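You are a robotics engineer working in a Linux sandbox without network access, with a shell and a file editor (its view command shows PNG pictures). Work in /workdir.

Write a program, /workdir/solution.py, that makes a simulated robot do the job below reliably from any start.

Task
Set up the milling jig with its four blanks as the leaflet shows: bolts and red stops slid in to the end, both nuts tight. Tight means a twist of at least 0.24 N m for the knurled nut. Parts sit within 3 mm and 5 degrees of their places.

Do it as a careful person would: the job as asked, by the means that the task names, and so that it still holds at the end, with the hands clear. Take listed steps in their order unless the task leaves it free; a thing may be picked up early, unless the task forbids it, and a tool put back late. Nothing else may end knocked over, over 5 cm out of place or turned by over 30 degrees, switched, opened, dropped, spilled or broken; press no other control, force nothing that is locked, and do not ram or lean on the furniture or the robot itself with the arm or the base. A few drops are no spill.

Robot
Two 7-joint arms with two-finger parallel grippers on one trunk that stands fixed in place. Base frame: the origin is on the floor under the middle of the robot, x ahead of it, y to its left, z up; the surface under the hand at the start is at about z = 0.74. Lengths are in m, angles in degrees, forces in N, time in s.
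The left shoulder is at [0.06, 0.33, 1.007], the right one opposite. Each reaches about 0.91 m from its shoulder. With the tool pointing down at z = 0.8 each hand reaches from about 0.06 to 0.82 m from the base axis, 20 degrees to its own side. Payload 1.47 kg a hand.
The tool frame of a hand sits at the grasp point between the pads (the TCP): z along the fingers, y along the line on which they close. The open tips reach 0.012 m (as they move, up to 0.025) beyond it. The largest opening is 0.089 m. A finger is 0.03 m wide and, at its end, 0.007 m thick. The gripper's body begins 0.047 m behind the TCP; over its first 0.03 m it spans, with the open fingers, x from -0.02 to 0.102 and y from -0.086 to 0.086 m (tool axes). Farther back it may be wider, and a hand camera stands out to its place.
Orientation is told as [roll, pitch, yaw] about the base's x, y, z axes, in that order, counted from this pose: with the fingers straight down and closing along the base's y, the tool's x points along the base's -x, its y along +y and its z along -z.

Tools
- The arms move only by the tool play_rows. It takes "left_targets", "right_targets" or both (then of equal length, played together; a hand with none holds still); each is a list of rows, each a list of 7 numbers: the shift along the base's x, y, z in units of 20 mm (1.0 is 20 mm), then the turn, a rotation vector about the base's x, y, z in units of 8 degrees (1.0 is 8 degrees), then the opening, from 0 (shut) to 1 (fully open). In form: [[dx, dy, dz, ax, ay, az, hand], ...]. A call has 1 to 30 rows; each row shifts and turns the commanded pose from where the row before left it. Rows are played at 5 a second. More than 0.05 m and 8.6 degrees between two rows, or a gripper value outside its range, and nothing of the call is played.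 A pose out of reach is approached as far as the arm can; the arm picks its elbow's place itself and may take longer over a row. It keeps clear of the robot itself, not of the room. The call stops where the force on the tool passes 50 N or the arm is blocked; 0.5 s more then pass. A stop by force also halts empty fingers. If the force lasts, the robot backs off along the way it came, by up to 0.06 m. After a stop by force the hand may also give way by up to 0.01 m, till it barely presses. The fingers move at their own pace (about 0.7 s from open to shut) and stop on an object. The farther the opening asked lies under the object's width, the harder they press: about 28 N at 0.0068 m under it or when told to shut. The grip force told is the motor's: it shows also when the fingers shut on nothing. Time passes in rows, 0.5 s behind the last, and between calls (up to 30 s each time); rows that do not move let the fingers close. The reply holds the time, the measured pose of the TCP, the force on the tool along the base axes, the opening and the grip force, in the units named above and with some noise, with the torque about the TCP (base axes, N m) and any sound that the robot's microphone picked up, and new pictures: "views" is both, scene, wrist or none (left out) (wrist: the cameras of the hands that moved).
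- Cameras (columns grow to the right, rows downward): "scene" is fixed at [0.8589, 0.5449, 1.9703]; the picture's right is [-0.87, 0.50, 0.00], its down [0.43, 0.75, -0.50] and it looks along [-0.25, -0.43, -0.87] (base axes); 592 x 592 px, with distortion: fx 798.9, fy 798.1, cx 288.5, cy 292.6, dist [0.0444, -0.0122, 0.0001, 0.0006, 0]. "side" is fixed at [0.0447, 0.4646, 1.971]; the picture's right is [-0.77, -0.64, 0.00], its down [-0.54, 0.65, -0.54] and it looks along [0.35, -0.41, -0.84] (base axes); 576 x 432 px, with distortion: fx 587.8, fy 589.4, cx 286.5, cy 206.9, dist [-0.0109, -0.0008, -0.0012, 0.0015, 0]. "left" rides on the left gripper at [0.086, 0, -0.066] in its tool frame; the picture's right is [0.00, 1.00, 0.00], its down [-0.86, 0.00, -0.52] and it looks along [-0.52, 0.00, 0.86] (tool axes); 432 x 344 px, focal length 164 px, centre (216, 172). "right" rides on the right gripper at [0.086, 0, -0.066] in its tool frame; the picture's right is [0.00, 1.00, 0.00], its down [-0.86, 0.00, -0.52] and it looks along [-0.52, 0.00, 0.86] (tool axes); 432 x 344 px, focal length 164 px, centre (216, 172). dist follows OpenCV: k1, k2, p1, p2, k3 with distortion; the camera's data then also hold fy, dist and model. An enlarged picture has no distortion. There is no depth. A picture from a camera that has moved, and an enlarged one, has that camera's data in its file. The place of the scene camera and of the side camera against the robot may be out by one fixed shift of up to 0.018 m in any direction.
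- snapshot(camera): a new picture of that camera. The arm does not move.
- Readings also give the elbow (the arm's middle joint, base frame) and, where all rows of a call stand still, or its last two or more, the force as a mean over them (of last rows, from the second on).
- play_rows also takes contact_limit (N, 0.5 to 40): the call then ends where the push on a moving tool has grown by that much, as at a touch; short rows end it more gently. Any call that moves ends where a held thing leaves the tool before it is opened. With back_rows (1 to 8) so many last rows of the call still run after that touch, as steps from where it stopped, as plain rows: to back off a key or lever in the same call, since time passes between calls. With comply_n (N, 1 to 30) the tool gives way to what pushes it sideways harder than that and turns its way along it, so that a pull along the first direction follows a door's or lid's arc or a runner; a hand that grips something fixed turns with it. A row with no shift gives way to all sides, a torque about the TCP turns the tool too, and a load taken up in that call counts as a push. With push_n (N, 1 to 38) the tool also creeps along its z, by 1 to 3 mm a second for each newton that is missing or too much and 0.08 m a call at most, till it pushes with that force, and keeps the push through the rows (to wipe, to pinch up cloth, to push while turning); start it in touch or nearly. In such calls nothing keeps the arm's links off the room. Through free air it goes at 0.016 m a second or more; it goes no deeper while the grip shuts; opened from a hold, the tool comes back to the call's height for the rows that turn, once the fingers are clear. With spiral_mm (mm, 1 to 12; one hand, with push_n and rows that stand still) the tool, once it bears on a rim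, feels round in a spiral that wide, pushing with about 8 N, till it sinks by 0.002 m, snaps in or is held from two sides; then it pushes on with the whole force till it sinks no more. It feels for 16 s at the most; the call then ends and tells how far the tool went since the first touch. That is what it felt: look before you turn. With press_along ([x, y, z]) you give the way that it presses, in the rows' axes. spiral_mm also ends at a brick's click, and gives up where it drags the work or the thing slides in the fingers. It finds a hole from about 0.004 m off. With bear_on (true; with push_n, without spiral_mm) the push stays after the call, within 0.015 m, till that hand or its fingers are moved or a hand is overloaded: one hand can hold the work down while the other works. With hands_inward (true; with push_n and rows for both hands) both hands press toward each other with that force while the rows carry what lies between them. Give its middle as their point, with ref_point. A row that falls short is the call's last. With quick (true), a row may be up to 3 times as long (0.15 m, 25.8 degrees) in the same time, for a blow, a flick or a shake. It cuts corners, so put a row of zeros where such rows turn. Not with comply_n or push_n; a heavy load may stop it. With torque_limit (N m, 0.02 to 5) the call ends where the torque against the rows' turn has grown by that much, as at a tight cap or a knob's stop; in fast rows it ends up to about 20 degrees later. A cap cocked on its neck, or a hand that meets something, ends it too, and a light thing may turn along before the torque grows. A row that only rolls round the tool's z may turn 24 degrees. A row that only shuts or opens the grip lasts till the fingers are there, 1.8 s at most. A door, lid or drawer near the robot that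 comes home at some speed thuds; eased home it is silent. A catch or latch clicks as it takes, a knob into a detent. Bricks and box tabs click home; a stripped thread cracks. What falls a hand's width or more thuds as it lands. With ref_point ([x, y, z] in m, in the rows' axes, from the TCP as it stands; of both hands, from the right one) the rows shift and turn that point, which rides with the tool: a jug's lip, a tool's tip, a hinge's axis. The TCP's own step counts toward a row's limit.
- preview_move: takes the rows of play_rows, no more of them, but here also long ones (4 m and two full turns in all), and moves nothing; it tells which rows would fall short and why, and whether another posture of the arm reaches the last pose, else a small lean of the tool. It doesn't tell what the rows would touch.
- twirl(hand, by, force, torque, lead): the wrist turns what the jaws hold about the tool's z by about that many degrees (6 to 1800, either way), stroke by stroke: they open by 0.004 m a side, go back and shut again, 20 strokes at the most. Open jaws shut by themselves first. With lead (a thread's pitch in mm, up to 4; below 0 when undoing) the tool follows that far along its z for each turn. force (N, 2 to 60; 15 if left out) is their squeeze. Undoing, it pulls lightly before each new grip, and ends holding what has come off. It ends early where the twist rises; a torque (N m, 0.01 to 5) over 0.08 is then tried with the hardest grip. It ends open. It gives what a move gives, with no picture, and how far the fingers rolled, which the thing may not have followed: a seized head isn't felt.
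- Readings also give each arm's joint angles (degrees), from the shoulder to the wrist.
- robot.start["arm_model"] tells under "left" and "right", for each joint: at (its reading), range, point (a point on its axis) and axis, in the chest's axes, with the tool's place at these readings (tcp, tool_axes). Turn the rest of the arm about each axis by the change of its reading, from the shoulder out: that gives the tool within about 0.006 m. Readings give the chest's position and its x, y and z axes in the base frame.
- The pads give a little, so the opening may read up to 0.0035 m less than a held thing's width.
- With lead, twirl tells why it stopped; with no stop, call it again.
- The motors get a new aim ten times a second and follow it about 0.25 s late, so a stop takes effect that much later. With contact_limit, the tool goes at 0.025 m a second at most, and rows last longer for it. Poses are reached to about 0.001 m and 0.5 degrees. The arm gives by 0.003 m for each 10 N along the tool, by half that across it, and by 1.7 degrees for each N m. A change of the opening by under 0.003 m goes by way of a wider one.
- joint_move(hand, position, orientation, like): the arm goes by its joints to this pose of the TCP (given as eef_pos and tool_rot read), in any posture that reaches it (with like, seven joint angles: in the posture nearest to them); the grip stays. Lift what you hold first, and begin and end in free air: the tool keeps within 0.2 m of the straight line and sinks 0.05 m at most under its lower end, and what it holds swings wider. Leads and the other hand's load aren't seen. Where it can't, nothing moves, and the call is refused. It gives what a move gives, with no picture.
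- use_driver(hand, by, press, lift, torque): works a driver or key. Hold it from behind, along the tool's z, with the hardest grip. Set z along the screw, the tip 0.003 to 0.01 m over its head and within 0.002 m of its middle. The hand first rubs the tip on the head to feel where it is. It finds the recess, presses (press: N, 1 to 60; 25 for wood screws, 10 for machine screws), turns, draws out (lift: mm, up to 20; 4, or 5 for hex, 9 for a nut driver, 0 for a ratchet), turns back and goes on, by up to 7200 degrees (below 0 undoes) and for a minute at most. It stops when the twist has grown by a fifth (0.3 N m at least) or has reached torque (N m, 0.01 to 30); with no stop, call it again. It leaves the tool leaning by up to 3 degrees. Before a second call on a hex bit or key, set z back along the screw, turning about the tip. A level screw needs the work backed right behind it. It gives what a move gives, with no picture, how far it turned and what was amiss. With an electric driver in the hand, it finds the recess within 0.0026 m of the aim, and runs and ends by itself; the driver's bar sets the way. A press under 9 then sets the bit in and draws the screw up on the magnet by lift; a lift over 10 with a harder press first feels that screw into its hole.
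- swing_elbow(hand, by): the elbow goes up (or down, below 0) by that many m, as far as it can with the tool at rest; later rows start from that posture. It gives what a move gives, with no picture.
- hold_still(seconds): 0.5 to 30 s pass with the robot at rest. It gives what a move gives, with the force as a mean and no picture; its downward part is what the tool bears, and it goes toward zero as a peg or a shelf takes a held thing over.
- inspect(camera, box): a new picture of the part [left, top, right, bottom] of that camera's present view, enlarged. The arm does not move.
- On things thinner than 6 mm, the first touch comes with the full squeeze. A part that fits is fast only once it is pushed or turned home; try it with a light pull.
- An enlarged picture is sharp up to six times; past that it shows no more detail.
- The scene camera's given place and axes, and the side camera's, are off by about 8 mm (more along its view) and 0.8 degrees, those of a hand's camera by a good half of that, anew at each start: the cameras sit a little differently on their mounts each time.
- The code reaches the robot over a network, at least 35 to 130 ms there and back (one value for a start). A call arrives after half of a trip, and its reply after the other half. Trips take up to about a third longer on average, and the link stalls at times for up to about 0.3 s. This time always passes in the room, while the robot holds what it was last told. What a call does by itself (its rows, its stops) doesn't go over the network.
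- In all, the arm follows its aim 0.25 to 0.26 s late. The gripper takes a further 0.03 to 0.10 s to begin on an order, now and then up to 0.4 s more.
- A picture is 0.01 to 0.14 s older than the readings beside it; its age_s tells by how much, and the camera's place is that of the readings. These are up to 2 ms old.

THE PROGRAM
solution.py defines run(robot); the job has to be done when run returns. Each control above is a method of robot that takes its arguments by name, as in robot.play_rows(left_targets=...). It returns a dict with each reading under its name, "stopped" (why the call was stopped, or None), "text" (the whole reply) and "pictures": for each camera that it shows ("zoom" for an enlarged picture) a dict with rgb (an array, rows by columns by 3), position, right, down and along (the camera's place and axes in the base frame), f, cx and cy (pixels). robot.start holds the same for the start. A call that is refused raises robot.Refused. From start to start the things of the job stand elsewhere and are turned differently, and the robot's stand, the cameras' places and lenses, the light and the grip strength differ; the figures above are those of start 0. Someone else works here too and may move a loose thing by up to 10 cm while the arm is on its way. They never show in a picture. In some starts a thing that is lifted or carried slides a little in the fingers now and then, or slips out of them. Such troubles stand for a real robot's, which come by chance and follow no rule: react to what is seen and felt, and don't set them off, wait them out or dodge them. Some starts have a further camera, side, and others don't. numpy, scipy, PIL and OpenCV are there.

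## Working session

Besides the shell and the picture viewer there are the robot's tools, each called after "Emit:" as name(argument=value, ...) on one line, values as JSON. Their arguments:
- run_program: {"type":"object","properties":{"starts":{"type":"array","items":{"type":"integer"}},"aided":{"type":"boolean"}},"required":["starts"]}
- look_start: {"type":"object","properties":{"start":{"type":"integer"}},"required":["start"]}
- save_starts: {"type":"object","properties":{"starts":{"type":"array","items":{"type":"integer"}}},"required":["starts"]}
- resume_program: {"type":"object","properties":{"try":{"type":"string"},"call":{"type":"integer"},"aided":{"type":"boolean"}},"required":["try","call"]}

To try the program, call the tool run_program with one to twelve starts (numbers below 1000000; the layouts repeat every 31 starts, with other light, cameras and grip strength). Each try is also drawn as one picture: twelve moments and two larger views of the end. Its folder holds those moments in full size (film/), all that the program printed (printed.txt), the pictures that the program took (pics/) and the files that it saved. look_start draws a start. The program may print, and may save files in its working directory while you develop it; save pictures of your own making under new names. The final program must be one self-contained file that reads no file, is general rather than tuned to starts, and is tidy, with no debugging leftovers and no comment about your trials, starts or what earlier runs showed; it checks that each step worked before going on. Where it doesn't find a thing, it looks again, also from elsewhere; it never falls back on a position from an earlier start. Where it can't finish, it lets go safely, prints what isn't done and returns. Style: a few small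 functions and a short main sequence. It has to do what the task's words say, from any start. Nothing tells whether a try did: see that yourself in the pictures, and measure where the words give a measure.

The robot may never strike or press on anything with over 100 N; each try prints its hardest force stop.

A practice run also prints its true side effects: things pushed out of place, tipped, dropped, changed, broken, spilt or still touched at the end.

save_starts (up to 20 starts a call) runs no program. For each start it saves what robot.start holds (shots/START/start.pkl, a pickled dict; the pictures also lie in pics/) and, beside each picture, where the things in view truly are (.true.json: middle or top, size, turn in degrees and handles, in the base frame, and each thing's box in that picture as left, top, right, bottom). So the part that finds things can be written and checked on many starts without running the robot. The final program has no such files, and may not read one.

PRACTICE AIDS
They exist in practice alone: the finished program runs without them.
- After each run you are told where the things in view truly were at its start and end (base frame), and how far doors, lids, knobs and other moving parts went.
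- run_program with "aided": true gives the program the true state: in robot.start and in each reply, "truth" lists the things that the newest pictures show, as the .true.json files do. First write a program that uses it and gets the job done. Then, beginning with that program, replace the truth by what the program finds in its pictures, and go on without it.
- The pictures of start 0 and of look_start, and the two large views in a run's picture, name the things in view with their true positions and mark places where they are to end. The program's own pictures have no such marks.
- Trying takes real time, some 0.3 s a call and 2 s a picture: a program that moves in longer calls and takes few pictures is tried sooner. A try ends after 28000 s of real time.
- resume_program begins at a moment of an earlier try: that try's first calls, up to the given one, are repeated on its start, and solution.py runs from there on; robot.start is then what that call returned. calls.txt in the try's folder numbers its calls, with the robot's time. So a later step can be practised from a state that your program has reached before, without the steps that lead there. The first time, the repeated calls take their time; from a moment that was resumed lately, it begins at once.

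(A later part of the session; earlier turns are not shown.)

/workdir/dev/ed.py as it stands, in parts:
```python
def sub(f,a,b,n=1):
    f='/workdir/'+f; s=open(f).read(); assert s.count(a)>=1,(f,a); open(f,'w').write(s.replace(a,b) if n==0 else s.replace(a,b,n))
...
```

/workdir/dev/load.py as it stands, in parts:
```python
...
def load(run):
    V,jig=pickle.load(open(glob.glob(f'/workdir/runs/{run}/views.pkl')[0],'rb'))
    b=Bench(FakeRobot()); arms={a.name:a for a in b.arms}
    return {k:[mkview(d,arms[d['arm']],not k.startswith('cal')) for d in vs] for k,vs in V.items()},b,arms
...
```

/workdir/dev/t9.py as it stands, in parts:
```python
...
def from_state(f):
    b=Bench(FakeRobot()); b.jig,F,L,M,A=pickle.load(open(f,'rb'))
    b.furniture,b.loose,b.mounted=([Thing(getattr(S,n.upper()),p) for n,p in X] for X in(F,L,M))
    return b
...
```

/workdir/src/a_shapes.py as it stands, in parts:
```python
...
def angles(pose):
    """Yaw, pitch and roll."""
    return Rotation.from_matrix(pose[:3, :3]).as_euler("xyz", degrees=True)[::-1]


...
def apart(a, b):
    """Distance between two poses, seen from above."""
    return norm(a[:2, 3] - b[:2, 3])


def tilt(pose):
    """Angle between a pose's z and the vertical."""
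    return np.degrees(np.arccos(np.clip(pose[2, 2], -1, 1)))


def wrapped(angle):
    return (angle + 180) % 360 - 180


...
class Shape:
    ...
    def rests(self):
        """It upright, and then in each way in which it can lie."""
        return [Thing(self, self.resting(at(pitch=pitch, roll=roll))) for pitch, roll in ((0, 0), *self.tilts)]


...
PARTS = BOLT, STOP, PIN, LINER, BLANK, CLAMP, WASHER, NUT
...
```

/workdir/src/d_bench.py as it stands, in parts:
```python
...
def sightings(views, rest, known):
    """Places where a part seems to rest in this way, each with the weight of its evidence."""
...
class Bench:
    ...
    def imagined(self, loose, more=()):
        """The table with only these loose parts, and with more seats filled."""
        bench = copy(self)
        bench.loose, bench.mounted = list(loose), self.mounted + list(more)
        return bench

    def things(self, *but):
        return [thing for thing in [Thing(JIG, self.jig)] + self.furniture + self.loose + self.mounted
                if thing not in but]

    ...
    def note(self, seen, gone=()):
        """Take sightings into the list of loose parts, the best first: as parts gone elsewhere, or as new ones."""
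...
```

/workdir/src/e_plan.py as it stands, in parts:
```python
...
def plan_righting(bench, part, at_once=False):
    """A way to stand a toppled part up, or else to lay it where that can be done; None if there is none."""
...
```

```bash
cd /workdir && cat src/e_plan.py
```

```text
# ---------------------------------------------------------------- planning

GAP = 0.005         # air between each finger and a part before the grip
CRUISE = 0.145      # all but the leaflet is lower than this
AMPLE = 0.007       # more room than this is no better
STYLES = sorted(product((0, 12, 24, 36), (0, -0.005, 0.005, -0.01, 0.01)),
                key=lambda style: style[0] / 12000 + abs(style[1]) / 5)       # lean, and shift along the pads
BITES = sorted((abs(shift) / 8 + (0.008 - depth) / 3, shift, depth)           # cost, that shift, and depth
               for shift, depth in product((0, -0.006, 0.006, -0.011, 0.011), (0.008, 0.005, 0.0025)))


@dataclass(eq=False)
class Seat(Thing):
    """A part where it is to end, and the pose at which the last, straight part of its way begins."""
    entry: np.ndarray

    @property
    def path(self):
        shares = spaced(0, 1, 0.25) if apart(self.pose, self.entry) > 0.01 else [1]
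        return [self.entry + share * (self.pose - self.entry) for share in shares]


@dataclass
class Plan:
    merit: float
    room: float
    arm: Arm
    part: Thing
    grasp: np.ndarray       # the tool in the part's frame
    width: float
    seat: Seat
    turn: float = 0.0       # of the part in its seat

    @property
    def tool(self):
        return self.part.pose @ self.grasp

    def hover(self, margin):
        """The tool with its fingertips so far over the part."""
        return raised(self.tool, self.part.skin[:, 2].max() - lowest(self.tool, self.width)[0] + margin)


def seats(jig):
    """The seats in the order of the leaflet."""
    def slid(shape, x, y, half):
        return Seat(shape, jig @ at(x, y, APRON), jig @ at(MOUTH - half - 0.005, y, APRON))

    def lowered(shape, x, y, z, rim, yaw=0):
        return Seat(shape, jig @ at(x, y, z, yaw), jig @ at(x, y, rim + 0.004, yaw))

    return ([slid(BOLT, 0, y, 0.014) for y in SLOTS] + [slid(STOP, -0.0365, y, 0.0225) for y in SLOTS]
            + [lowered(PIN, PIN_HOLE, 0, APRON, PLATE)]
            + [lowered(LINER, 0, y, APRON, PLATE) for y in BORES]
            + [lowered(BLANK, 0, y, APRON, 0.054) for y in BORES]
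            + [lowered(CLAMP, 0, y, 0.082, 0.12, 90) for y in SLOTS]
            + [lowered(WASHER, 0, y, 0.096, 0.12) for y in SLOTS]
            + [lowered(NUT, 0, y, 0.104, 0.12) for y in SLOTS])


def grasps(shape, lean, shift):
    """For each turn of the hand about a part: the tool in the part's frame, and the part's width."""
    x, z = shape.grip
    height = max(z, 0.001 + 0.015 * np.sin(np.radians(lean)))
    if height + shift * np.tan(np.radians(lean)) > z + 0.0025:
        return {}
    turns = range(0, 360, 90 if len(shape.widths) > 1 else 10)
    widths = {turn: shape.widths[turn // 90 % len(shape.widths)] for turn in turns}
    return {turn: (at(x, 0, height, turn) @ tool_at(shift, 0, 0, 0, lean) @ at(z=-tip_depth(width)), width)
            for turn, width in widths.items()}


@cache
def hand_bounds(width):
    fingers = finger(width)
    low, high = (np.array([getattr(box, end) for box in fingers + HAND]) for end in ("low", "high"))
    high[:len(fingers), 1] += GAP
    return low.T[..., None], high.T[..., None]


def lowest(tool, width):
    """The height of the lowest corner of each of the hand's boxes, the fingertips first."""
    low, high = (bounds[..., 0].T * tool[2, :3] for bounds in hand_bounds(width))
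    return tool[2, 3] + np.minimum(low, high) @ [1, 0, 1] - abs(high[:, 1])


def clearance(tool, width, points):
    """How near the hand comes to those points that are not under its fingertips."""
    local = tool[:3, :3].T @ (points[points[:, 2] > lowest(tool, width)[0] - 0.001] - tool[:3, 3]).T
    local[1] = abs(local[1])
    local = local[:, None, (local[1] < 0.09) & (local[0] > -0.07) & (local[0] < 0.12)]
    low, high = hand_bounds(width)
    return np.maximum(low - local, local - high).max(0).min(initial=1.0)


def overhead(tool, hang):
    """The pose above this one in which all that hangs so far under the tool clears the parts."""
    return raised(tool, max(0, TABLE + CRUISE + hang - tool[2, 3]))


def in_front(tool, jig):
    """This pose, drawn back from the leaflet."""
    return at(x=min(0, jig[0, 3] + 0.08 - tool[0, 3])) @ tool


def obstacles(bench, pose, *but, reach=0.06):
    points = np.vstack([thing.skin for thing in bench.things(*but)])
    return points[norm(points[:, :2] - pose[:2, 3], axis=1) < reach + 1.5 * (points[:, 2] - TABLE)]


def room(bench, arm, poses, grasp, width, points):
    """The least room of an arm that comes down to the first of a part's poses and goes through the rest."""
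    tools = [pose @ grasp for pose in poses]
    above = overhead(tools[0], (tools[0] - poses[0])[2, 3])
    tools.append(in_front(above, bench.jig))
    if any(arm.slack(tool) < 0.006 for tool in (above, tools[0], *tools[-2:])):
        return -1.0
    return min(AMPLE, *(clearance(tool, width, points) for tool in tools))


def best_plan(bench, parts, seat=None, styles=STYLES, but=None):
    """The best way to take one of these parts, and to bring it to the seat if one is given."""
    shape, best, least_cost = parts[0].shape, Plan(-1, -1, *[None] * 6), 1
    points = {thing: obstacles(bench, thing.pose, thing, but) for thing in parts + [seat] if thing}
    for lean, shift in styles:
        cost, options = lean / 12000 + abs(shift) / 5, grasps(shape, lean, shift)
        if AMPLE - cost <= best.room - least_cost:
            break
        for arm in bench.arms:
            def ways(thing, poses):
                rooms = {turn: room(bench, arm, poses, *option, points[thing]) for turn, option in options.items()}
                return [(turn, value, arm.winding(poses[0] @ options[turn][0]))
                        for turn, value in rooms.items() if value > -1]

            puts = ways(seat, seat.path) if seat else [(0, AMPLE, 180)]
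            takes = [(part, *way) for part in parts if puts and not part.toppled for way in ways(part, [part.pose])]
            waking = 0.0005 * (apart(arm.pose, arm.home) < 0.02)
            for (part, a, take, first), (b, put, last) in product(takes, puts):
                turning = abs(first - 180) + abs(last - 180) / 2 + abs(first - last)
                crossing = max(0, -arm.side * part.pose[1, 3] - 0.1)
                merit = min(take, put) - cost - turning / 500000 - crossing / 200 - waking
                if merit > best.merit and not (seat and shape.period and (b - a) % shape.period):
                    best, least_cost = Plan(merit, min(take, put), arm, part, *options[a], seat, b - a), cost
    return best


def free_spots(bench, part, near):
    """Places on the table before the jig with room around them, the nearest first."""
    others = KDTree(np.vstack([thing.skin[:, :2] for thing in bench.things(part)]))
    spots = [at(bench.jig[0, 3] - x, y) for x in (0.17, 0.21, 0.25, 0.29) for y in spaced(-0.3, 0.3, 0.04)]
    return sorted((spot for spot in spots if others.query(spot[:2, 3])[0] > 0.07), key=lambda spot: apart(spot, near))


def plan_aside(bench, part, seat=None):
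    """A way to set a part down on a free spot, from which it can then go to the seat if one is given."""
    enough, best = min(0.005, best_plan(bench, [part]).room - 0.001), None
    for spot in free_spots(bench, part, at(0.5, (part.pose[1, 3] + (seat or part).pose[1, 3]) / 4)):
        for turn in range(0, part.shape.period or 1, 30):
            pose = spot @ at(z=TABLE, yaw=turn)
            if seat and best_plan(bench, [Thing(part.shape, pose)], seat, STYLES[:1], but=part).room < 0.002:
                continue
            plan = best_plan(bench, [part], Seat(part.shape, pose, raised(pose, 0.006)), but=part)
            best = plan if best is None or plan.merit > best.merit else best
            if best.room >= enough:
                return best
    return best


def placings(bench, plan, rest):
    """The plan's part, as it is held, set down in this way on each free spot at which the hand has room."""
    points = np.vstack([thing.skin for thing in bench.things(plan.part)])
    if lowest(rest @ plan.grasp, plan.width).min() > TABLE - 0.002:
        for spot, turn in product(free_spots(bench, plan.part, plan.part.pose), sorted(range(-180, 180, 30), key=abs)):
            pose = spot @ at(yaw=turn) @ rest
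            if room(bench, plan.arm, [pose], plan.grasp, plan.width, points) > 0.004:
                yield replace(plan, seat=Seat(plan.part.shape, pose, raised(pose, 0.006)))


def plan_release(bench):
    """A way to set the load down on a free spot: upright, or else as it hangs."""
    arm, shape = bench.arm, bench.arm.load.shape
    plan = Plan(0, 0, arm, Thing(shape, arm.pose @ arm.load.pose), inv(arm.load.pose), arm.width, None)
    for turned in (at(yaw=angles(plan.part.pose)[0]), plan.part.pose):
        for placing in placings(bench, plan, shape.resting(turned)):
            return placing
    raise Trouble(f"there is no free spot for the {shape.name}")


def axles(part):
    """Lines along which the fingers can close on a toppled part: point, direction, width, and the turn to give it."""
    shape, axis, lean = part.shape, part.pose[:3, 2], tilt(part.pose)
    ways = [at(yaw=turn)[:3, 0] for turn in range(0, 360, 45)] if lean > 170 else [np.cross(axis, UP)]
    for way, turn in product(ways, (lean if lean < 100 else 90, 0)):
        width = shape.widths[-1 if abs(way @ part.pose[:3, 0]) > 0.5 * norm(way) else 0]
        yield apply(part.pose, [shape.grip[0], 0, min(shape.grip[1] + 0.008, shape.height - 0.004)]), way / norm(way), width, turn
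    if abs(lean - 90) < 20 and shape is not BOLT:
        yield apply(part.pose, [shape.grip[0], 0, shape.height / 2]), axis, shape.height, 0


def lying_grasps(part):
    """Grasps of a toppled part that keep the hand off the table: cost, grasp, width, and how it then rests."""
    for point, way, width, turn in axles(part):
        rest = part.shape.resting(twisted(part.pose, np.r_[0, 0, 0, way * np.radians(turn)]))
        for (x, y, z), lean in product((way, -way), (-30, -21, -12, 0, 15, 30, 45, 60, 69)):
            base = at(*point, np.degrees(np.arctan2(-x, y)), roll=np.degrees(np.arcsin(z))) @ tool_at(0, 0, 0, 0, lean)
            for cost, shift, depth in BITES:
                tool = base @ at(shift, 0, depth - tip_depth(width))
                grasp = inv(part.pose) @ tool
                if (min(*lowest(tool, width), *lowest(rest @ grasp, width)) > TABLE + 0.0008
                        and clearance(tool, width + 0.002, part.skin) > 0):
                    steep = max(abs(lean), tilt(rest @ grasp @ DOWN))
                    yield cost + steep / 30000 + 0.006 * (turn == 0), grasp, width, rest
                    break


def plan_righting(bench, part, at_once=False):
    """A way to stand a toppled part up, or else to lay it where that can be done; None if there is none."""
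    points, plans = obstacles(bench, part.pose, part, reach=0.3), []
    for (cost, grasp, width, rest), arm in product(lying_grasps(part), bench.arms):
        space = room(bench, arm, [part.pose], grasp, width, points)
        if space > (0.003 if at_once else -0.002) and not (at_once and tilt(rest) > tilt(part.pose) - 1):
            winding = abs(arm.winding(part.pose @ grasp) - 180) / 100000
            plans.append((Plan(space - cost - winding, space, arm, part, grasp, width, None), rest))
    for plan, rest in sorted(plans, key=lambda pair: -pair[0].merit)[:10]:
        for placing in islice(placings(bench, plan, rest), 24):
            laid = Thing(part.shape, placing.seat.pose)
            if tilt(rest) < tilt(part.pose) - 1 or plan_righting(bench.imagined(bench.things(part)[len(bench.furniture) + 1:]), laid, True):
                return placing


def must_go_first(bench, seat, part):
    """A loose part that stands in the way to a seat, or that can't be taken once the seat is filled."""
    way = KDTree(Thing(seat.shape, seat.entry).skin)
    now, later = bench.imagined([]), bench.imagined([], [seat])
    for other in bench.loose:
        high = other.skin[other.skin[:, 2] > seat.entry[2, 3] + 0.001]
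        if other is part or apart(other.pose, seat.pose) > 0.16:
            continue
        if len(high) and way.query(high)[0].min() < 0.015:
            return other
        left = best_plan(later, [other]).room
        if left < 0.003 and left < best_plan(now, [other]).room - 0.001:
            return other


def detours(bench, parts, seat, styles):
    """Moves that may make more room, each with the room that it has and makes."""
    easiest = best_plan(bench, parts)
    if easiest.arm:
        yield plan_aside(bench, easiest.part, seat), AMPLE
    for other in bench.loose:
        if other not in parts and any(apart(other.pose, thing.pose) < 0.13 for thing in parts + [seat]):
            rest = bench.imagined(part for part in bench.loose if part is not other)
            made = max(best_plan(rest, parts, seat, styles).room,
                       best_plan(rest, parts).room if easiest.room < 0.003 else -1)
            if made > easiest.room + 0.001 or easiest.room >= 0.003:
                yield plan_aside(bench, other), made


def next_plan(bench, seat):
    """The next move toward filling a seat: straight there, or first onto a free spot."""
    for part in bench.loose:
        plan = part.toppled and plan_righting(bench, part)
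        if plan:
            return plan
    parts = [part for part in bench.loose if part.shape is seat.shape]
    if not parts:
        raise Trouble(f"no {seat.shape.name} is to be seen")
    styles = STYLES[:1] if seat.shape is NUT else STYLES
    plan = best_plan(bench, parts, seat, styles)
    first = must_go_first(bench, seat, plan.part)
    if first:
        plan = plan_aside(bench, first, seat if first in parts else None) or plan
    elif plan.room < 0.003:
        best = plan.room + 0.001
        for detour, made in detours(bench, parts, seat, styles):
            if detour and min(detour.room, made) > best:
                plan, best = detour, min(detour.room, made) + 0.001
            if best > 0.004:
                break
    if plan.room < -0.003:
        raise Trouble(f"no hand gets at a {seat.shape.name}")
    return plan
```

```bash
cd /workdir && cat src/f_act.py src/g_main.py; cat dev/logs.py; cat build.sh
```

```text
# ---------------------------------------------------------------- handling

TORQUE = 0.35       # N m, for the nuts
PITCH = 1.5         # mm, of their thread
THREAD = 0.008      # a nut stands this far over its seat where its thread begins


def clear_over(arm, pose):
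    """The pose above this one in which the fingers and their load clear the parts."""
    return overhead(pose, max(0.027, -(arm.load.skin @ pose[2, :3]).min() if arm.load else 0))


def travel(bench, goal):
    """Go up, over and down to a pose, passing in front of the leaflet."""
    arm = bench.arm
    up, over = clear_over(arm, arm.pose), clear_over(arm, goal)
    stops = [arm.pose]
    for pose in (up, in_front(up, bench.jig), in_front(over, bench.jig), over):
        if norm(pose - stops[-1]) > 0.004:
            stops.append(pose)
    arm.move(*stops[1:])
    arm.reach(over)
    arm.reach(goal)


def call_on(bench, arm):
    """Send the other arm home, and give this one a good posture."""
    if bench.arm is not arm:
        travel(bench, bench.arm.home)
        bench.arm = arm
    if abs(arm.read("joint angles")[2]) > 50:
        level = tool_at(*in_front(arm.pose, bench.jig)[:3, 3], angles(arm.pose @ DOWN)[0])
        arm.move(overhead(arm.pose, 0.1), overhead(level, 0.1))
        arm.straighten_elbow()


def measure(bench, part, flips=(0,)):
    """Look closely at a part that rests on something; the answer is its pose, or None."""
    view = bench.arm.look_at(part.middle, max(0.04, 0.7 * part.shape.height))
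    others = bench.things(part)
    turns = [a + b for a in flips for b in (-6, 0, 6)] if len(part.turns(6)) > 1 else [0]
    pose, score = locate([view], part.shape, part.pose, 0.006, turns, others)
    log("   measure", part.shape.name, (pose - part.pose)[:3, 3] * 1000, angles(inv(part.pose) @ pose)[0], score)  # DBG
    dump("measure_" + part.shape.name, view, (part.shape, pose, others))  # DBG
    return pose if score > 0.35 else None


def approach(bench, plan):
    """Bring the open fingers over a part, and make sure that it and its neighbours are as planned."""
    arm, part, before = plan.arm, plan.part, plan.part.pose
    call_on(bench, arm)
    arm.asked = plan.width + 2 * GAP
    travel(bench, clear_over(arm, plan.tool))
    bench.scan()
    if part.pose is not before:
        raise Trouble(f"a {part.shape.name} has been moved")
    if room(bench, arm, [before], plan.grasp, plan.width, obstacles(bench, before, part)) < plan.room - 0.003:
        raise Trouble(f"something new stands beside a {part.shape.name}")
    arm.move(plan.hover(0.02))
    pose = measure(bench, part, part.turns(180))
    if pose is None:
        bench.loose.remove(part)
        raise Trouble(f"a {part.shape.name} is no longer where it was")
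    part.pose = pose
    space = room(bench, arm, [pose], plan.grasp, plan.width, obstacles(bench, pose, part))
    if norm(twist_between(before, pose)[3:]) > 0.5 or space < min(0.002, plan.room - 0.002):
        raise Trouble(f"the way to a {part.shape.name} is not as planned")


def grasp_part(plan):
    """Come down around a part and shut the fingers on it; a washer is so low that they go down to the table."""
    arm, part, name, tool = plan.arm, plan.part, plan.part.shape.name, plan.tool
    arm.reach(plan.hover(0.004))
    arm.feel(arm.way_to(raised(tool, -0.006 if part.shape is WASHER else 0)), 3)
    if arm.way_to(tool)[2] < -0.003:
        raise Trouble(f"the fingers met something on the way to a {name}")
    arm.grip(0)
    if abs(arm.opening - plan.width + 0.001) > 0.0035:
        raise Trouble(f"the fingers missed a {name}")
    held = inv(arm.pose) @ part.pose
    arm.load, arm.width = Thing(part.shape, at(y=-(held @ plan.grasp)[1, 3]) @ held), plan.width


def take(bench, plan):
    approach(bench, plan)
    grasp_part(plan)
    bench.loose.remove(plan.part)


def check_load(arm, view):
    """Measure how the load sits in the fingers: as it was taken, slid along them, or also tilted."""
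    shape, tool = arm.load.shape, arm.pose
    x, y, z = tool[:3, :3].T
    expected, pads, none = tool @ arm.load.pose, tool @ at(z=tip_depth(arm.width) - 0.008), np.zeros(3)
    spun = [expected @ at(yaw=turn) for turn in (range(-24, 25, 12) if shape is BOLT else [0])]
    slid = [pose @ at(z=-by) for pose in spun for by in ((0, 0.024, 0.048) if shape is BOLT else [0])]
    tilted = [pads @ at(pitch=angle) @ inv(pads) @ pose for pose in slid for angle in range(-24, 25, 4)]
    twists = [np.r_[x, none], np.r_[y, none]] + [np.r_[none, expected[:3, 2]]] * bool(shape.period)
    fits = []
    for doubt, guesses, axes, span, more in ((0, spun, [x, y], 0.002, []),
                                             (0.05, slid, [x, UP], 0.014, [np.r_[UP, none]]),
                                             (0.12, tilted, [x, z], 0.014, [np.r_[z, none], np.r_[none, y]])):
        for guess in search([view], shape, guesses, axes, span, 0.001):
            pose = refine([view], shape, guess, np.array(twists + more))
            sideways = abs(x @ (pose @ inv(expected) @ pads - pads)[:3, 3])
            fits.append((quality([view], shape, pose) - doubt - 0.1 * ramp(sideways, 0.001, 0.003), pose))
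            log2("      fit", doubt, (inv(tool) @ (pose - expected))[:3, 3] * 1000, angles(inv(expected) @ pose), fits[-1][0])  # DBG
    score, pose = max(fits, key=lambda fit: fit[0])
    log("   hold", shape.name, (inv(tool) @ (pose - expected))[:3, 3] * 1000, angles(inv(expected) @ pose), [max(f[0] for f in part) for part in np.array_split(np.array(fits, object), [min(3, len(spun)), 2 * min(3, len(spun))])])  # DBG
    dump("hold_" + shape.name, view, (shape, pose), (shape, expected))  # DBG
    if score < 0.2:
        raise Trouble(f"a {shape.name} isn't seen in the fingers")
    arm.load.pose = inv(tool) @ pose


def sight(bench, seat):
    """Measure the load and its seat in one picture; the answer is how far the seat lies from where it was thought."""
    arm = bench.arm
    load = Thing(arm.load.shape, arm.pose @ arm.load.pose)
    view = arm.look_at((load.middle + seat.entry[:3, 3]) / 2 - 0.01 * UP, 0.07)
    check_load(arm, view)
    load.pose = arm.pose @ arm.load.pose
    others = bench.things()[1:] + [load]
    jig = refine([view], JIG_TOP, bench.jig, SHIFT_AND_TURN, others, reaches=(7, 4, 3, 2))
    shift = jig @ inv(bench.jig) if quality([view], JIG_TOP, jig, others) > 0.5 else np.eye(4)
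    log("   jig", (shift @ seat.entry - seat.entry)[:3, 3] * 1000, angles(shift)[0], quality([view], JIG_TOP, jig, others))  # DBG
    items = [(load.shape, load.pose), (JIG_TOP, jig, others)]  # DBG
    if seat.shape in (CLAMP, WASHER, NUT):
        end = shift @ raised(seat.entry, -0.004)
        pose, score = locate([view], BOLT_END, end, 0.003, others=[load], step=0.0005)
        log("   bolt end", (pose - end)[:3, 3] * 1000, score)  # DBG
        items.append((BOLT_END, pose, [load]))  # DBG
        if score > 0.3:
            shift = pose @ inv(end) @ shift
    dump("sight_" + seat.shape.name, view, *items)  # DBG
    return shift


def slide_in(arm, entry, end):
    """Set the load on the apron and push it along the slot; where it meets the mouth, try beside that."""
    arm.move(raised(entry, 0.006))
    if not arm.feel(-0.014 * UP, 2.5):
        return False
    log("   apron", arm.way_to(entry) * -1000)  # DBG
    along = (end - entry)[:3, 3] / apart(entry, end)
    across, press = np.cross(UP, along), -0.0012 * UP
    for sidestep in (0, 0, 0.0006, -0.0006, 0.0012, -0.0012):
        arm.regrip(press + across * (arm.way_to(end) @ across + sidestep))
        touched = arm.feel(along * (arm.way_to(end) @ along + 0.006), 7)
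        log("   slid to", (arm.pose - end)[:3, 3] * 1000)  # DBG
        if touched and apart(arm.pose, end) < 0.004:
            return True
        arm.feel(along * (arm.way_to(entry) @ along) - press, 20)
    if apart(arm.pose, entry) > 0.004:
        arm.load = None
        raise Trouble("a part is stuck in its slot")
    return False


def lower_in(arm, entry, end):
    """Lower the load into its hole, or over its bolt; where it stays on the rim, aim anew and then feel round."""
    for attempt in range(4):
        if attempt == 0:
            arm.move(entry)
        elif attempt == 2:
            arm.move(at(*(end - arm.pose)[:2, 3] * 0.6) @ entry)
        elif attempt == 3:
            arm.play([arm.row()] * 2, push_n=12, spiral_mm=3, press_along=[0, 0, -1])
            log("   SPIRAL to", (arm.pose - end)[:3, 3] * 1000)  # DBG
        arm.feel(UP * (arm.way_to(end)[2] - 0.006), 12)
        log("   lowered to", (arm.pose - end)[:3, 3] * 1000)  # DBG
        if arm.way_to(end)[2] > -0.002:
            return True
    arm.feel(UP * arm.way_to(entry)[2], 20)
    return False


def twirl(arm, by):
    """Turn a nut on its bolt; the answer is whether the twist rose to the full torque."""
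    arm.load = None
    stopped = arm.call("twirl", hand=arm.name, by=by, force=15, torque=TORQUE, lead=PITCH * np.sign(by))
    arm.asked = arm.opening
    return "torque asked for" in (stopped or "")


def start_nut(arm, entry, end):
    """Set the nut on its bolt and turn it till the thread has taken."""
    if not lower_in(arm, entry, raised(end, THREAD)):
        return False
    twirl(arm, 400)
    return True


def let_go(bench):
    arm = bench.arm
    arm.load = None
    arm.grip(arm.width + 2 * GAP)
    arm.move(clear_over(arm, raised(arm.pose, 0.03)))


def mount(bench, plan):
    """Bring the load into its seat."""
    arm, seat, turn = plan.arm, plan.seat, at(yaw=plan.turn)
    fit = {BOLT: slide_in, STOP: slide_in, NUT: start_nut}.get(seat.shape, lower_in)
    for _ in range(3):
        back = at(x=-0.025 if seat.shape is CLAMP else 0)
        travel(bench, raised(seat.entry @ turn @ inv(arm.load.pose) @ back, 0.065 if seat.shape is BOLT else 0.03))
        shift = sight(bench, seat)
        moved = arm.load.pose @ plan.grasp
        if norm(moved[:3, 3]) > 0.009 or tilt(plan.grasp @ arm.load.pose) > 4:
            raise Trouble(f"a {seat.shape.name} has slid in the fingers")
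        if fit(arm, *(shift @ pose @ turn @ inv(arm.load.pose) for pose in (seat.entry, seat.pose))):
            bench.mounted.append(seat)
            return let_go(bench)
    raise Trouble(f"a {seat.shape.name} doesn't go into its place")


def set_down(bench, plan):
    """Set the load down on a free spot."""
    arm, part = plan.arm, Thing(plan.seat.shape, plan.seat.pose @ at(yaw=plan.turn))
    travel(bench, raised(part.pose @ inv(arm.load.pose), 0.035))
    check_load(arm, arm.look_at(apply(arm.pose, arm.load.middle), 0.06))
    end = part.pose @ inv(arm.load.pose)
    arm.move(raised(end, 0.008))
    arm.feel(arm.way_to(raised(end, -0.008)), 4)
    log("   set down", (arm.pose - end)[:3, 3] * 1000)  # DBG
    if arm.way_to(end)[2] < -0.006:
        bench.furniture.append(part)
        raise Trouble(f"something lies where a {part.shape.name} was to be set down")
    bench.loose.append(part)
    let_go(bench)


def reach_for(bench, plan, opening):
    """Bring a hand with this opening just over the place at which a plan takes its part."""
    call_on(bench, plan.arm)
    plan.arm.asked, plan.arm.width = opening, plan.width
    travel(bench, raised(plan.tool, 0.025))
    return plan.arm, plan.tool


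def push_home(bench, stop):
    """Push a stop, and the bolt before it, to the end of their slot with the shut fingers."""
    plan = best_plan(bench, [Thing(STOP, stop.pose @ at(-0.033))], but=stop)
    if plan.room < 0:
        raise Trouble("no hand gets at a stop")
    arm, tool = reach_for(bench, plan, 0)
    along = stop.pose[:3, 0]
    if arm.feel(arm.way_to(tool), 3) or not arm.feel(along * 0.025, 8):
        raise Trouble("a stop isn't where it was put")
    log("   pushed", (arm.pose - tool)[:3, 3] * 1000)  # DBG
    arm.move(tool, clear_over(arm, tool))


def turn_nut(bench, nut, by):
    """Undo a nut by so much or, from 0 up, run it down till it is tight, and try the torque once more."""
    plan, tight = best_plan(bench, [nut], styles=STYLES[:1]), 0
    arm, tool = reach_for(bench, plan, plan.width + 2 * GAP)
    for _ in range(7):
        arm.move(tool_at(*tool[:3, 3], angles(arm.pose @ DOWN)[0]))
        tight = tight + 1 if twirl(arm, by) else 0
        if tight == 2 or by < 0:
            return let_go(bench)
    raise Trouble("a nut doesn't get tight")


def secure(bench, nut):
    """Tighten a nut with its bolt at the end of the slot; the bolt's head turns a little and shoves the stop."""
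    stop = min((seat for seat in bench.mounted if seat.shape is STOP), key=lambda seat: apart(seat.pose, nut.pose))
    for attempt in range(2):
        if attempt:
            turn_nut(bench, nut, -180)
        push_home(bench, stop)
        turn_nut(bench, nut, 1800)
        push_home(bench, stop)
        if sits_right(bench, stop):
            return
    raise Trouble("a stop doesn't stay at the end of its slot")


def misfit(seat, pose):
    """How far a part is from its seat, as a share of what is allowed."""
    turn = abs(angles(inv(seat.pose) @ pose)[0]) if seat.shape is CLAMP else 0
    play = 0.002 if seat.shape in (CLAMP, WASHER) else 0       # they go along with the loose bolt
    return max(apart(seat.pose, pose) / (0.003 + play), turn / 5)


def sits_right(bench, seat):
    """Look whether a part sits right, from further sides if the first leaves a doubt."""
    arm, misfits = bench.arm, []
    for winding in (None, 240, 120):
        if winding:
            travel(bench, clear_over(arm, tool_at(*seat.pose[:3, 3], winding + arm.bearing(seat.pose))))
        pose = measure(bench, seat)
        if pose is not None:
            misfits.append(misfit(seat, pose))
            if misfits[-1] < 0.75:
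                return True
    return bool(misfits) and np.mean(misfits) < 1


# ---------------------------------------------------------------- the job

def sweep(arm, x):
    """Wide pictures of an arm's half of the table, looking outward and then inward."""
    views = []
    for yaw, ahead, ys in ((90, 0.61, (0.05, 0.28, 0.5)), (270, 0.45, (0.5, 0.28, 0.05))):
        for y in ys:
            arm.move(tool_at(ahead + x, arm.side * y, 1.0, arm.side * yaw))
            views.append(arm.look())
    return views


def close_ups(arm, jig):
    """Pictures of the jig from three sides."""
    views, point = [], apply(jig, [-0.01, 0.08 * arm.side, PLATE])
    for yaw, lean in ((270, 0), (180, 15), (90, 0)):
        arm.move(aimed(point, arm.side * yaw, lean, 0.215))
        views.append(arm.look_at(point, 0.095))
    return views


def get_bearings(bench, arm):
    """Find the jig and calibrate an arm's camera on it; the answer is the wide pictures taken."""
    wide, jig = [], bench.jig
    for x in (0, -0.08, 0.05):
        wide += sweep(arm, x)
        arm.bias = np.mean([view.bias for view in wide], axis=0)
        if bench.jig is None:
            jig = find_jig(wide)
        if jig is not None:
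            close = close_ups(arm, jig)
            calibrate(arm, close + wide, jig)
            KEEP[arm.name], KEEP["cal" + arm.name] = wide, close  # DBG
            log("calibrated", arm.name, arm.bias * 1000, arm.mount[:3, 3] * 1000, angles(arm.mount), (inv(arm.frame) @ jig)[:3, 3] * 1000, angles(arm.frame), [quality([view], JIG_TOP, jig) for view in close])  # DBG
            arm.move(raised(arm.pose, 0.06))
            if min(quality([view], JIG_TOP, jig) for view in close) > 0.55:
                bench.jig = jig
                return wide
    raise Trouble(f"the {arm.name} camera doesn't find the jig")


def survey(bench):
    """Find the jig and all that stands around it."""
    left, right = bench.arms
    right.move(right.home)
    bench.arm = left
    views = get_bearings(bench, left)
    left.move(left.home)
    bench.arm, right.frame = right, left.frame
    views += get_bearings(bench, right)
    pickle.dump(({k: [vdict(v) for v in vs] for k, vs in KEEP.items()}, bench.jig), open("views.pkl", "wb"))  # DBG
    bench.furniture = find_furniture(views, bench.jig)
    bench.note([sighting for shape in PARTS for sighting in sightings(views, shape.rests[0], bench.things())])
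    log("missing", [(s.name, bench.missing(s)) for s in PARTS if bench.missing(s)])  # DBG


def look_around(bench, winding):
    """Look from one place after another, the nearest first, till no part is missing."""
    spots = [at(x, y) for x, y in product((0.36, 0.52, 0.68), spaced(-0.54, 0.54, 0.18))]
    bench.scan()
    for spot in sorted(spots, key=lambda spot: apart(spot, bench.arm.pose)):
        if not any(bench.missing(shape) for shape in PARTS):
            return
        arm = bench.arm if bench.arm.side * spot[1, 3] > -0.1 else bench.arms[bench.arm.side > 0]
        pose = tool_at(*spot[:2, 3], 0.96, arm.bearing(spot) + winding)
        if arm.slack(pose) > 0.01 and spot[0, 3] < bench.jig[0, 3] + 0.1:
            call_on(bench, arm)
            travel(bench, pose)
            bench.scan()
    log("missing", [(s.name, bench.missing(s)) for s in PARTS if bench.missing(s)])  # DBG


def free_hand(bench):
    """Set down what the hand holds, and lift it clear."""
    arm = bench.arm
    if arm.load:
        set_down(bench, plan_release(bench))
    elif arm.asked == 0:
        arm.grip(min(FULL_OPENING, arm.opening + 2 * GAP))
    arm.move(overhead(arm.pose, 0.06))


def fill(bench, seat):
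    """Bring a part into its seat, setting aside what is in the way."""
    for _ in range(8):
        if seat in bench.mounted:
            break
        save_state(bench)  # DBG
        plan = next_plan(bench, seat)
        log("PLAN", describe(plan), "" if plan.seat is seat else "ASIDE")  # DBG
        take(bench, plan)
        (mount if plan.seat is seat else set_down)(bench, plan)
    else:
        raise Trouble(f"there is no room for a {seat.shape.name}")
    if seat.shape is NUT:
        secure(bench, seat)
    if not sits_right(bench, seat):
        raise Trouble(f"a {seat.shape.name} doesn't sit right")


def persist(bench, step, *arguments):
    """Do a step; after a trouble, free the hand, look around and try again."""
    for attempt in range(10):
        try:
            if attempt:
                free_hand(bench)
                look_around(bench, 120 if attempt % 2 else 240)
            return step(bench, *arguments)
        except Trouble as trouble:
            print(f"Trouble: {trouble}")
            log("TROUBLE", trouble)  # DBG
            last = trouble
            if str(trouble).count("slipped"): dump("slip", bench.arm.look())  # DBG
            if str(trouble).startswith("no ") and attempt > 3: break  # DBG
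    raise last


def park(bench):
    """Leave both hands empty and at home."""
    try:
        free_hand(bench)
        travel(bench, bench.arm.home)
    except Trouble as trouble:
        print(f"The {bench.arm.name} hand is not at home: {trouble}")


def run(robot):
    bench = Bench(robot)
    try:
        survey(bench)
        for seat in seats(bench.jig):
            persist(bench, fill, seat)
        print("The jig is set up.")
    except Trouble as trouble:
        left = [seat.shape.name for seat in seats(np.eye(4))[len(bench.mounted):]]
        print(f"Not done, as {trouble}. Still to be mounted: {', '.join(left) or 'nothing'}.")
    if bench.jig is not None:
        park(bench)


# ---- dev only
import pickle, time, os
np.set_printoptions(precision=4, suppress=True, linewidth=200)
LOG = []; T0 = time.time()
CLOCK = [0.0, 0]
def _fmt(a):
    if isinstance(a, (float, np.floating)): return "%.4g" % a
    if isinstance(a, (list, tuple)): return "[" + " ".join(_fmt(x) for x in a) + "]"
    return str(a)
def log2(*a):
    s = "%5.0f %4.0f %4.0f " % (CLOCK[0], time.time() - T0, time.process_time()) + " ".join(_fmt(x) for x in a)
    LOG.append(s)
    if os.environ.get("VERB"): print(s)
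    else:
        with open("log.txt", "a") as f: f.write(s + "\n")
def log(*a):
    log2(*a)
    if not os.environ.get("VERB") and os.environ.get("SHOW"): print(LOG[-1])
def log_call(arm, control, options):
    r = arm.reply; CLOCK[0] = r["clock"]
    o = {k: (len(v) if k.endswith("targets") else v) for k, v in options.items() if k not in ("position", "orientation", "like")}
    p = arm.pose
    log2("      .", control, o, (p[:3, 3] * 1000).round(1), angles(p @ DOWN).round(1), "F", arm.read("ft_force"), "M", arm.read("moment"), "o", arm.opening, "j", arm.read("joint angles").round().astype(int), (r["stopped"] or "").replace("the twist at the wrist rose to the torque asked for", "TIGHT").replace("the force on the tool changed by as much as was asked; the commanded pose now lies on the row's line, as far along as the tool got", "TOUCH"))
    extra = [l for l in r["text"].split("\n") if not l.startswith(("left_", "right_", "clock", "chest", "left joints allow", "right joints allow", "stopped in")) and l.strip()]
    extra = [l for l in extra if not l.startswith(("stopped: the twist",))]
    if extra: log2("        |", " | ".join(extra)[:500])
def draw(v, items, scale=2):
    im = cv2.resize((255 * (v.rgb[..., ::-1] / 255.) ** .7).astype(np.uint8), None, fx=scale, fy=scale, interpolation=cv2.INTER_CUBIC)
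    for k, it in enumerate(items):
        for p in v.edges(*it)[1]:
            x, y = ((p + .5) * scale).astype(int); im[y, x] = ((0, 255, 0), (255, 0, 255), (0, 255, 255))[k % 3]
    return im
def vdict(v):
    return dict(arm=v.arm.name, rgb=v.rgb, f=v.f, centre=v.centre, told=v.told, opening=2 * v.fingers[0].low[1], mount=v.arm.mount, frame=v.arm.frame, wood=v.arm.wood)
def dump(tag, v, *items):
    CLOCK[1] += 1
    name = "d%03d_%s" % (CLOCK[1], tag)
    pass
    pickle.dump((vdict(v), [(i[0].name if i[0] not in (JIG_TOP, BOLT_END) else "jig_top" if i[0] is JIG_TOP else "bolt_end", i[1], [(o.shape.name, o.pose) for o in (i[2] if len(i) > 2 else [])]) for i in items]), open(name + ".pkl", "wb"))
    log2("      pic", name)
KEEP = {}
RESUME = LIMIT = None
def describe(p):
    T = p.part.pose @ p.grasp; G = p.seat.pose @ at(yaw=p.turn) @ p.grasp
    return '%-6s %-5s room %4.1f from %s yaw %4.0f lean %2.0f w %.0f shift %.0f psi %3.0f -> %s yaw %4.0f psi %3.0f' % (p.part.shape.name, p.arm.name, p.room * 1000, p.part.pose[:2, 3].round(3), angles(T @ DOWN)[0], tilt(T @ DOWN), p.width * 1000, 1000 * norm((p.grasp @ at(z=tip_depth(p.width)))[:2, 3] - [p.part.shape.grip[0], 0]), p.arm.winding(T), p.seat.pose[:2, 3].round(3), angles(G @ DOWN)[0], p.arm.winding(G))
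def save_state(b):
    t = max(a.reply["clock"] for a in b.arms)
    L = lambda X: [(k.shape.name, k.pose) for k in X]
    pickle.dump((b.jig, L(b.furniture), L(b.loose), L(b.mounted), [(a.mount, a.frame, a.wood, a.asked, a.bias) for a in b.arms]), open("state_%07.1f.pkl" % t, "wb"))
def load_state(b):
    if RESUME is None or b.arms[0].reply["clock"] < 1: return False
    b.jig, F, L, M, A = pickle.loads(RESUME)
    b.furniture, b.loose, b.mounted = ([Thing(globals()[n.upper()], p) for n, p in X] for X in (F, L, M))
    for a, x in zip(b.arms, A): a.mount, a.frame, a.wood, a.asked, a.bias = x
    b.arm = max(b.arms, key=lambda a: apart(a.pose, a.home))
    return True
_survey, _seats, SKIP = survey, seats, [0]
def survey(bench):
    if load_state(bench): SKIP[0] = len(bench.mounted)
    else: _survey(bench)
def seats(jig):
    return _seats(jig)[SKIP[0]:LIMIT]
#!/bin/bash
# ./build.sh [state.pkl] -> dev solution ; ./build.sh final -> clean solution
cd /workdir
if [ "$1" = final ]; then
  cat src/[a-h]_*.py | grep -v '# DBG$' > solution.py
else
  cat src/[a-h]_*.py dev/logs.py > solution.py
  [ -n "$1" ] && python -c "print('RESUME =',repr(open('$1','rb').read()))" >> solution.py
  [ -n "$2" ] && echo "LIMIT = $2" >> solution.py
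fi
python -c "import ast;ast.parse(open('solution.py').read())"; wc solution.py
```

```bash
cd /workdir && cat dev/load.py dev/show.py dev/t9.py dev/t14.py dev/ed.py dev/brief.py; ls runs/020_start5 | head -80; nproc
```

```text
import sys,pickle,json,glob,numpy as np,cv2,time
import types
S=types.ModuleType('S'); sys.modules['S']=S
src=''.join(open(f).read() for f in sorted(glob.glob('/workdir/src/[a-h]_*.py')))+open('/workdir/dev/logs.py').read()
exec(compile(src,'/workdir/_all.py','exec'),S.__dict__); open('/workdir/_all.py','w').write(src)
from S import *
np.set_printoptions(precision=4,suppress=True,linewidth=160)
class FakeRobot:
    start={f'{n}_{k}':v for n in('left','right') for k,v in(('opening',.089),('eef_pos',[.4,0,1]),('tool_rot',[0,0,0]))}
def mkview(d,arm,wide,opening=.089):
    v=View.__new__(View); v.arm=arm
    for k in('rgb','f','centre','told'): setattr(v,k,d[k])
    v.fingers=finger(d.get('opening',opening))+[PALM]
    sm=cv2.GaussianBlur(v.rgb.astype(np.float32),(0,0),.7)
    if wide: arm.wood=wood_colour(sm,arm.wood)
    v.image=sm/arm.wood; v.fields={}
    return v
def load(run):
    V,jig=pickle.load(open(glob.glob(f'/workdir/runs/{run}/views.pkl')[0],'rb'))
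    b=Bench(FakeRobot()); arms={a.name:a for a in b.arms}
    return {k:[mkview(d,arms[d['arm']],not k.startswith('cal')) for d in vs] for k,vs in V.items()},b,arms
def truth(start):
    out={}
    for f in glob.glob(f'/workdir/shots/{start}/pics/*.true.json'):
        for t in json.load(open(f))['things']: out[(t['name'],tuple(t['centre']))]=t
    return list(out.values())
sys.path.insert(0,'/workdir/dev')
from mont import mont
"""show.py cols scale files.pkl... : overlays"""
from load import *
def loadd(f):
    d,items=pickle.load(open(f,'rb'))
    a=Arm(FakeRobot(),d['arm']); a.mount,a.frame,a.wood=d['mount'],d['frame'],d['wood']
    sh=lambda n:getattr(S,n.upper())
    return mkview(d,a,False),[(sh(n),p,[Thing(sh(m),q) for m,q in o]) for n,p,o in items]
if __name__=='__main__':
    ims=[]
    for f in sys.argv[3:]:
        v,items=loadd(f); im=draw(v,items,int(sys.argv[2]))
        cv2.putText(im,f.split('/')[-1][:-4],(4,14),0,.5,(255,255,255)); ims.append(im)
    mont(ims,int(sys.argv[1]),'/workdir/pics/m.png')
from load import *
import os
def simulate(b,verbose=True):
    n=0;worst=1;t0=time.time()
    for seat in seats(b.jig)[len(b.mounted):]:
        for k in range(6):
            t=time.time()
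            try: p=next_plan(b,seat)
            except Trouble as e: print('TROUBLE',e); return None
            n+=1
            worst=min(worst,p.room)
            if verbose or p.room<.003: print(describe(p),'' if p.seat is seat else 'ASIDE','%.1fs'%(time.time()-t))
            p.part.pose=p.seat.pose@at(yaw=p.turn)
            if p.seat is seat: b.loose.remove(p.part); b.mounted.append(seat); break
        else: print('LOOP'); return
    print('moves',n,'worst %.1f'%(worst*1000),'time %.0f'%(time.time()-t0)); return worst
def from_state(f):
    b=Bench(FakeRobot()); b.jig,F,L,M,A=pickle.load(open(f,'rb'))
    b.furniture,b.loose,b.mounted=([Thing(getattr(S,n.upper()),p) for n,p in X] for X in(F,L,M))
    return b
if __name__=='__main__':
  for f in sys.argv[1:]:
    if 'state' in f: b=from_state(f)
    else:
      b=Bench(FakeRobot()); b.jig,F,L=pickle.load(open(f,'rb'))
      b.furniture,b.loose=([Thing(getattr(S,n.upper()),p) for n,p in X] for X in(F,L))
    simulate(b)
from load import *
b=Bench(FakeRobot())
for x in (.51,.6,.68,.7):
  for y in (-.06,0,.1):
    b.jig=at(x,y,TABLE); b.furniture=[Thing(LEAFLET,b.jig@at(.19,pitch=30))]; b.mounted=S._seats(b.jig); b.loose=[]
    out=[]
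    for stop in b.mounted[2:4]:
        p=best_plan(b,[Thing(STOP,stop.pose@at(-.033))],but=stop)
        T=p.part.pose@p.grasp
        out.append('%s room %.1f yaw %.0f lean %.0f'%(p.arm.name,p.room*1000,angles(T@DOWN)[0],tilt(T@DOWN)))
    print(x,y,out)
def sub(f,a,b,n=1):
    f='/workdir/'+f; s=open(f).read(); assert s.count(a)>=1,(f,a); open(f,'w').write(s.replace(a,b) if n==0 else s.replace(a,b,n))
def between(f,a,b,new):
    f='/workdir/'+f; s=open(f).read(); i=s.index(a); j=s.index(b,i) if b else len(s); open(f,'w').write(s[:i]+new+s[j:])
"""one line per move"""
import sys,glob,re
for r in sys.argv[1:]:
  for f in sorted(glob.glob(f'/workdir/runs/{r}*/log.txt')):
    print('==',f.split('/')[-2]); cur=''; surveyed=False
    num=lambda s:[float(x) for x in re.findall(r'-?\d+\.?\d*(?:e[-+]?\d+)?',s)]
    for l in open(f):
        t=l[:5].strip(); b=l[16:].strip(); w=b.split(' ')[0]
        if w=='PLAN':
            if cur: print(cur)
            m=re.match(r'PLAN (\w+) +(\w+) +room +(\S+) .*lean +(\d+) w (\d+) shift (\d+)',b)
            cur='%4s %-6s %s r%s L%s w%s s%s%s'%(t,m[1],m[2][0],m[3],m[4],m[5],m[6],' ASIDE' if 'ASIDE' in b else '')
        elif w=='measure': n=num(b); cur+=' |m %.1f,%.1f %.0fd q%.2f'%(n[0],n[1],n[3],n[4])
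        elif w=='hold': n=num(b); cur+=' |h %.1f,%.1f,%.1f %.0f,%.0f,%.0f q%.2f/%.2f/%.2f'%tuple(n[:9])
        elif w=='SLID': cur+=' SLID(%.1f,%.1f,%.1f %.0f,%.0f,%.0f)'%tuple(last[6:12])
        elif w=='jig' and cur: n=num(b); cur+=' j%.1f q%.2f'%((n[0]**2+n[1]**2+n[2]**2)**.5,n[-1])
        elif w=='bolt': n=num(b); cur+=' b%.1f,%.1f q%.2f'%(n[0],n[1],n[-1])
        elif w in('apron','slid','lowered','SPIRAL','set','pushed'): n=num(b); cur+=' %s %.1f,%.1f,%.1f'%(w[:3] if w!='SPIRAL' else w,*n[:3])
        elif b.startswith('| fingers'): cur+=' tw%d'%num(b)[0]
        elif b.startswith('. twirl'): cur+=' T' if 'TIGHT' in b else (' '+b[b.rindex(']')+1:].strip())
        elif w in('TROUBLE','moved','missing','calibrated','leaflet') or (w=='found' and surveyed) or (w=='|' ) or (b.startswith('. ') and 'stopped' in b and 'TOUCH' not in b):
            if cur: print(cur); cur='      '
            if w=='missing': surveyed=True
            print('%4s    !! %s'%(t,b[:230]))
    print(cur); print('end',l[:16])
calls.txt
d001_measure_bolt.pkl
d002_hold_bolt.pkl
d003_sight_bolt.pkl
d004_measure_bolt.pkl
d005_measure_bolt.pkl
d006_hold_bolt.pkl
d007_sight_bolt.pkl
d008_measure_bolt.pkl
d009_measure_blank.pkl
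d010_hold_blank.pkl
d011_measure_stop.pkl
d012_hold_stop.pkl
d013_sight_stop.pkl
d014_measure_stop.pkl
d015_measure_stop.pkl
d016_hold_stop.pkl
d017_sight_stop.pkl
d018_measure_stop.pkl
d019_measure_pin.pkl
d020_hold_pin.pkl
d021_sight_pin.pkl
d022_measure_pin.pkl
d023_measure_liner.pkl
d024_hold_liner.pkl
d025_sight_liner.pkl
d026_measure_liner.pkl
d027_measure_liner.pkl
d028_hold_liner.pkl
d029_sight_liner.pkl
d030_measure_liner.pkl
d031_measure_liner.pkl
d032_hold_liner.pkl
d033_sight_liner.pkl
d034_measure_liner.pkl
d035_measure_liner.pkl
d036_hold_liner.pkl
d037_sight_liner.pkl
d038_measure_liner.pkl
d039_measure_blank.pkl
d040_hold_blank.pkl
d041_sight_blank.pkl
d042_measure_blank.pkl
d043_measure_blank.pkl
d044_hold_blank.pkl
d045_sight_blank.pkl
d046_measure_blank.pkl
d047_measure_blank.pkl
d048_slip.pkl
d049_measure_blank.pkl
d050_hold_blank.pkl
d051_sight_blank.pkl
d052_measure_blank.pkl
film
film.png
log.txt
pics
printed.txt
solution.py
state_00073.5.pkl
state_00131.8.pkl
state_00166.8.pkl
state_00189.4.pkl
state_00229.9.pkl
state_00261.2.pkl
state_00289.5.pkl
state_00312.6.pkl
state_00340.3.pkl
state_00365.9.pkl
state_00390.5.pkl
state_00419.6.pkl
state_00470.7.pkl
state_00547.3.pkl
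state_00581.1.pkl
state_00682.5.pkl
state_00739.1.pkl
views.pkl
2
```

```bash
cd /workdir/dev && python - <<'EOF'
from ed import *
sub('src/e_plan.py','''            if tilt(rest) < tilt(part.pose) - 1 or plan_righting(bench.imagined(bench.things(part)[len(bench.furniture) + 1:]), laid, True):
                return placing
''','''            if tilt(rest) < tilt(part.pose) - 1 or plan_righting(without, laid, at_once=True):
                return placing
''')
sub('src/e_plan.py','''    for plan, rest in sorted(plans, key=lambda pair: -pair[0].merit)[:10]:
''','''    without = bench.imagined(other for other in bench.loose if other is not part)
    for plan, rest in sorted(plans, key=lambda pair: -pair[0].merit)[:10]:
''')
EOF
cat > t16.py <<'EOF'
"""survey regression: compare with the first saved state"""
from load import *
from t9 import from_state
for run in sys.argv[1:]:
    V,b,arms=load(run)
    ref=from_state(sorted(glob.glob(f'/workdir/runs/{run}/state_*.pkl'))[0])
    for k,vs in V.items():
        pass
    raw,jig=pickle.load(open(f'/workdir/runs/{run}/views.pkl','rb'))
    for n in arms: arms[n].mount,arms[n].frame=raw[n][0]['mount'],raw[n][0]['frame']
    b.jig,b.furniture=ref.jig,ref.furniture
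    views=V['left']+V['right']; t=time.time()
    b.note([s for shape in PARTS for s in sightings(views,shape.rests[0],b.things())])
    errs=[]
    for p in ref.loose:
        q=min((q for q in b.loose if q.shape is p.shape),key=lambda q:apart(q.pose,p.pose),default=None)
        if q is None: errs.append((p.shape.name,'none')); continue
        d=apart(q.pose,p.pose)*1000; a=wrapped(angles(inv(p.pose)@q.pose)[0])
        per=p.shape.period
        a=((a+per/2)%per-per/2) if per else 0
        if d>1.5 or abs(a)>6: errs.append((p.shape.name,round(d,1),round(a)))
    print(run,len(ref.loose),len(b.loose),errs,'%.1fs'%(time.time()-t))
EOF
python t16.py 020_start0 020_start2 020_start5 020_start7 020_start8 020_start9 020_start10 020_start11 020_start12 020_start13 020_start14 020_start15; rm -f log.txt
```

```text
020_start0 19 19 [] 20.3s
020_start2 19 19 [] 17.0s
020_start5 19 19 [] 18.7s
020_start7 19 19 [('clamp', np.float64(1.7), 0)] 17.3s
020_start8 19 19 [] 17.2s
020_start9 19 19 [] 17.8s
020_start10 19 19 [] 17.1s
020_start11 19 19 [] 16.7s
020_start12 19 19 [] 17.9s
020_start13 19 19 [] 18.4s
020_start14 19 19 [] 14.8s
020_start15 19 19 [('nut', np.float64(2.1), 0), ('pin', np.float64(1.7), 0)] 16.6s
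```

```bash
cd /workdir/dev && ls ../runs/0{19,20}*/*slip.pkl && python show.py 3 1 ../runs/0{19,20}*/*slip.pkl
```

```text
../runs/019_start5/d008_slip.pkl
../runs/020_start0/d078_slip.pkl
../runs/020_start10/d032_slip.pkl
../runs/020_start10/d052_slip.pkl
../runs/020_start15/d024_slip.pkl
../runs/020_start15/d026_slip.pkl
../runs/020_start15/d057_slip.pkl
../runs/020_start15/d059_slip.pkl
../runs/020_start5/d048_slip.pkl
../runs/020_start7/d024_slip.pkl
../runs/020_start7/d026_slip.pkl
../runs/020_start9/d062_slip.pkl
../runs/020_start9/d080_slip.pkl
```

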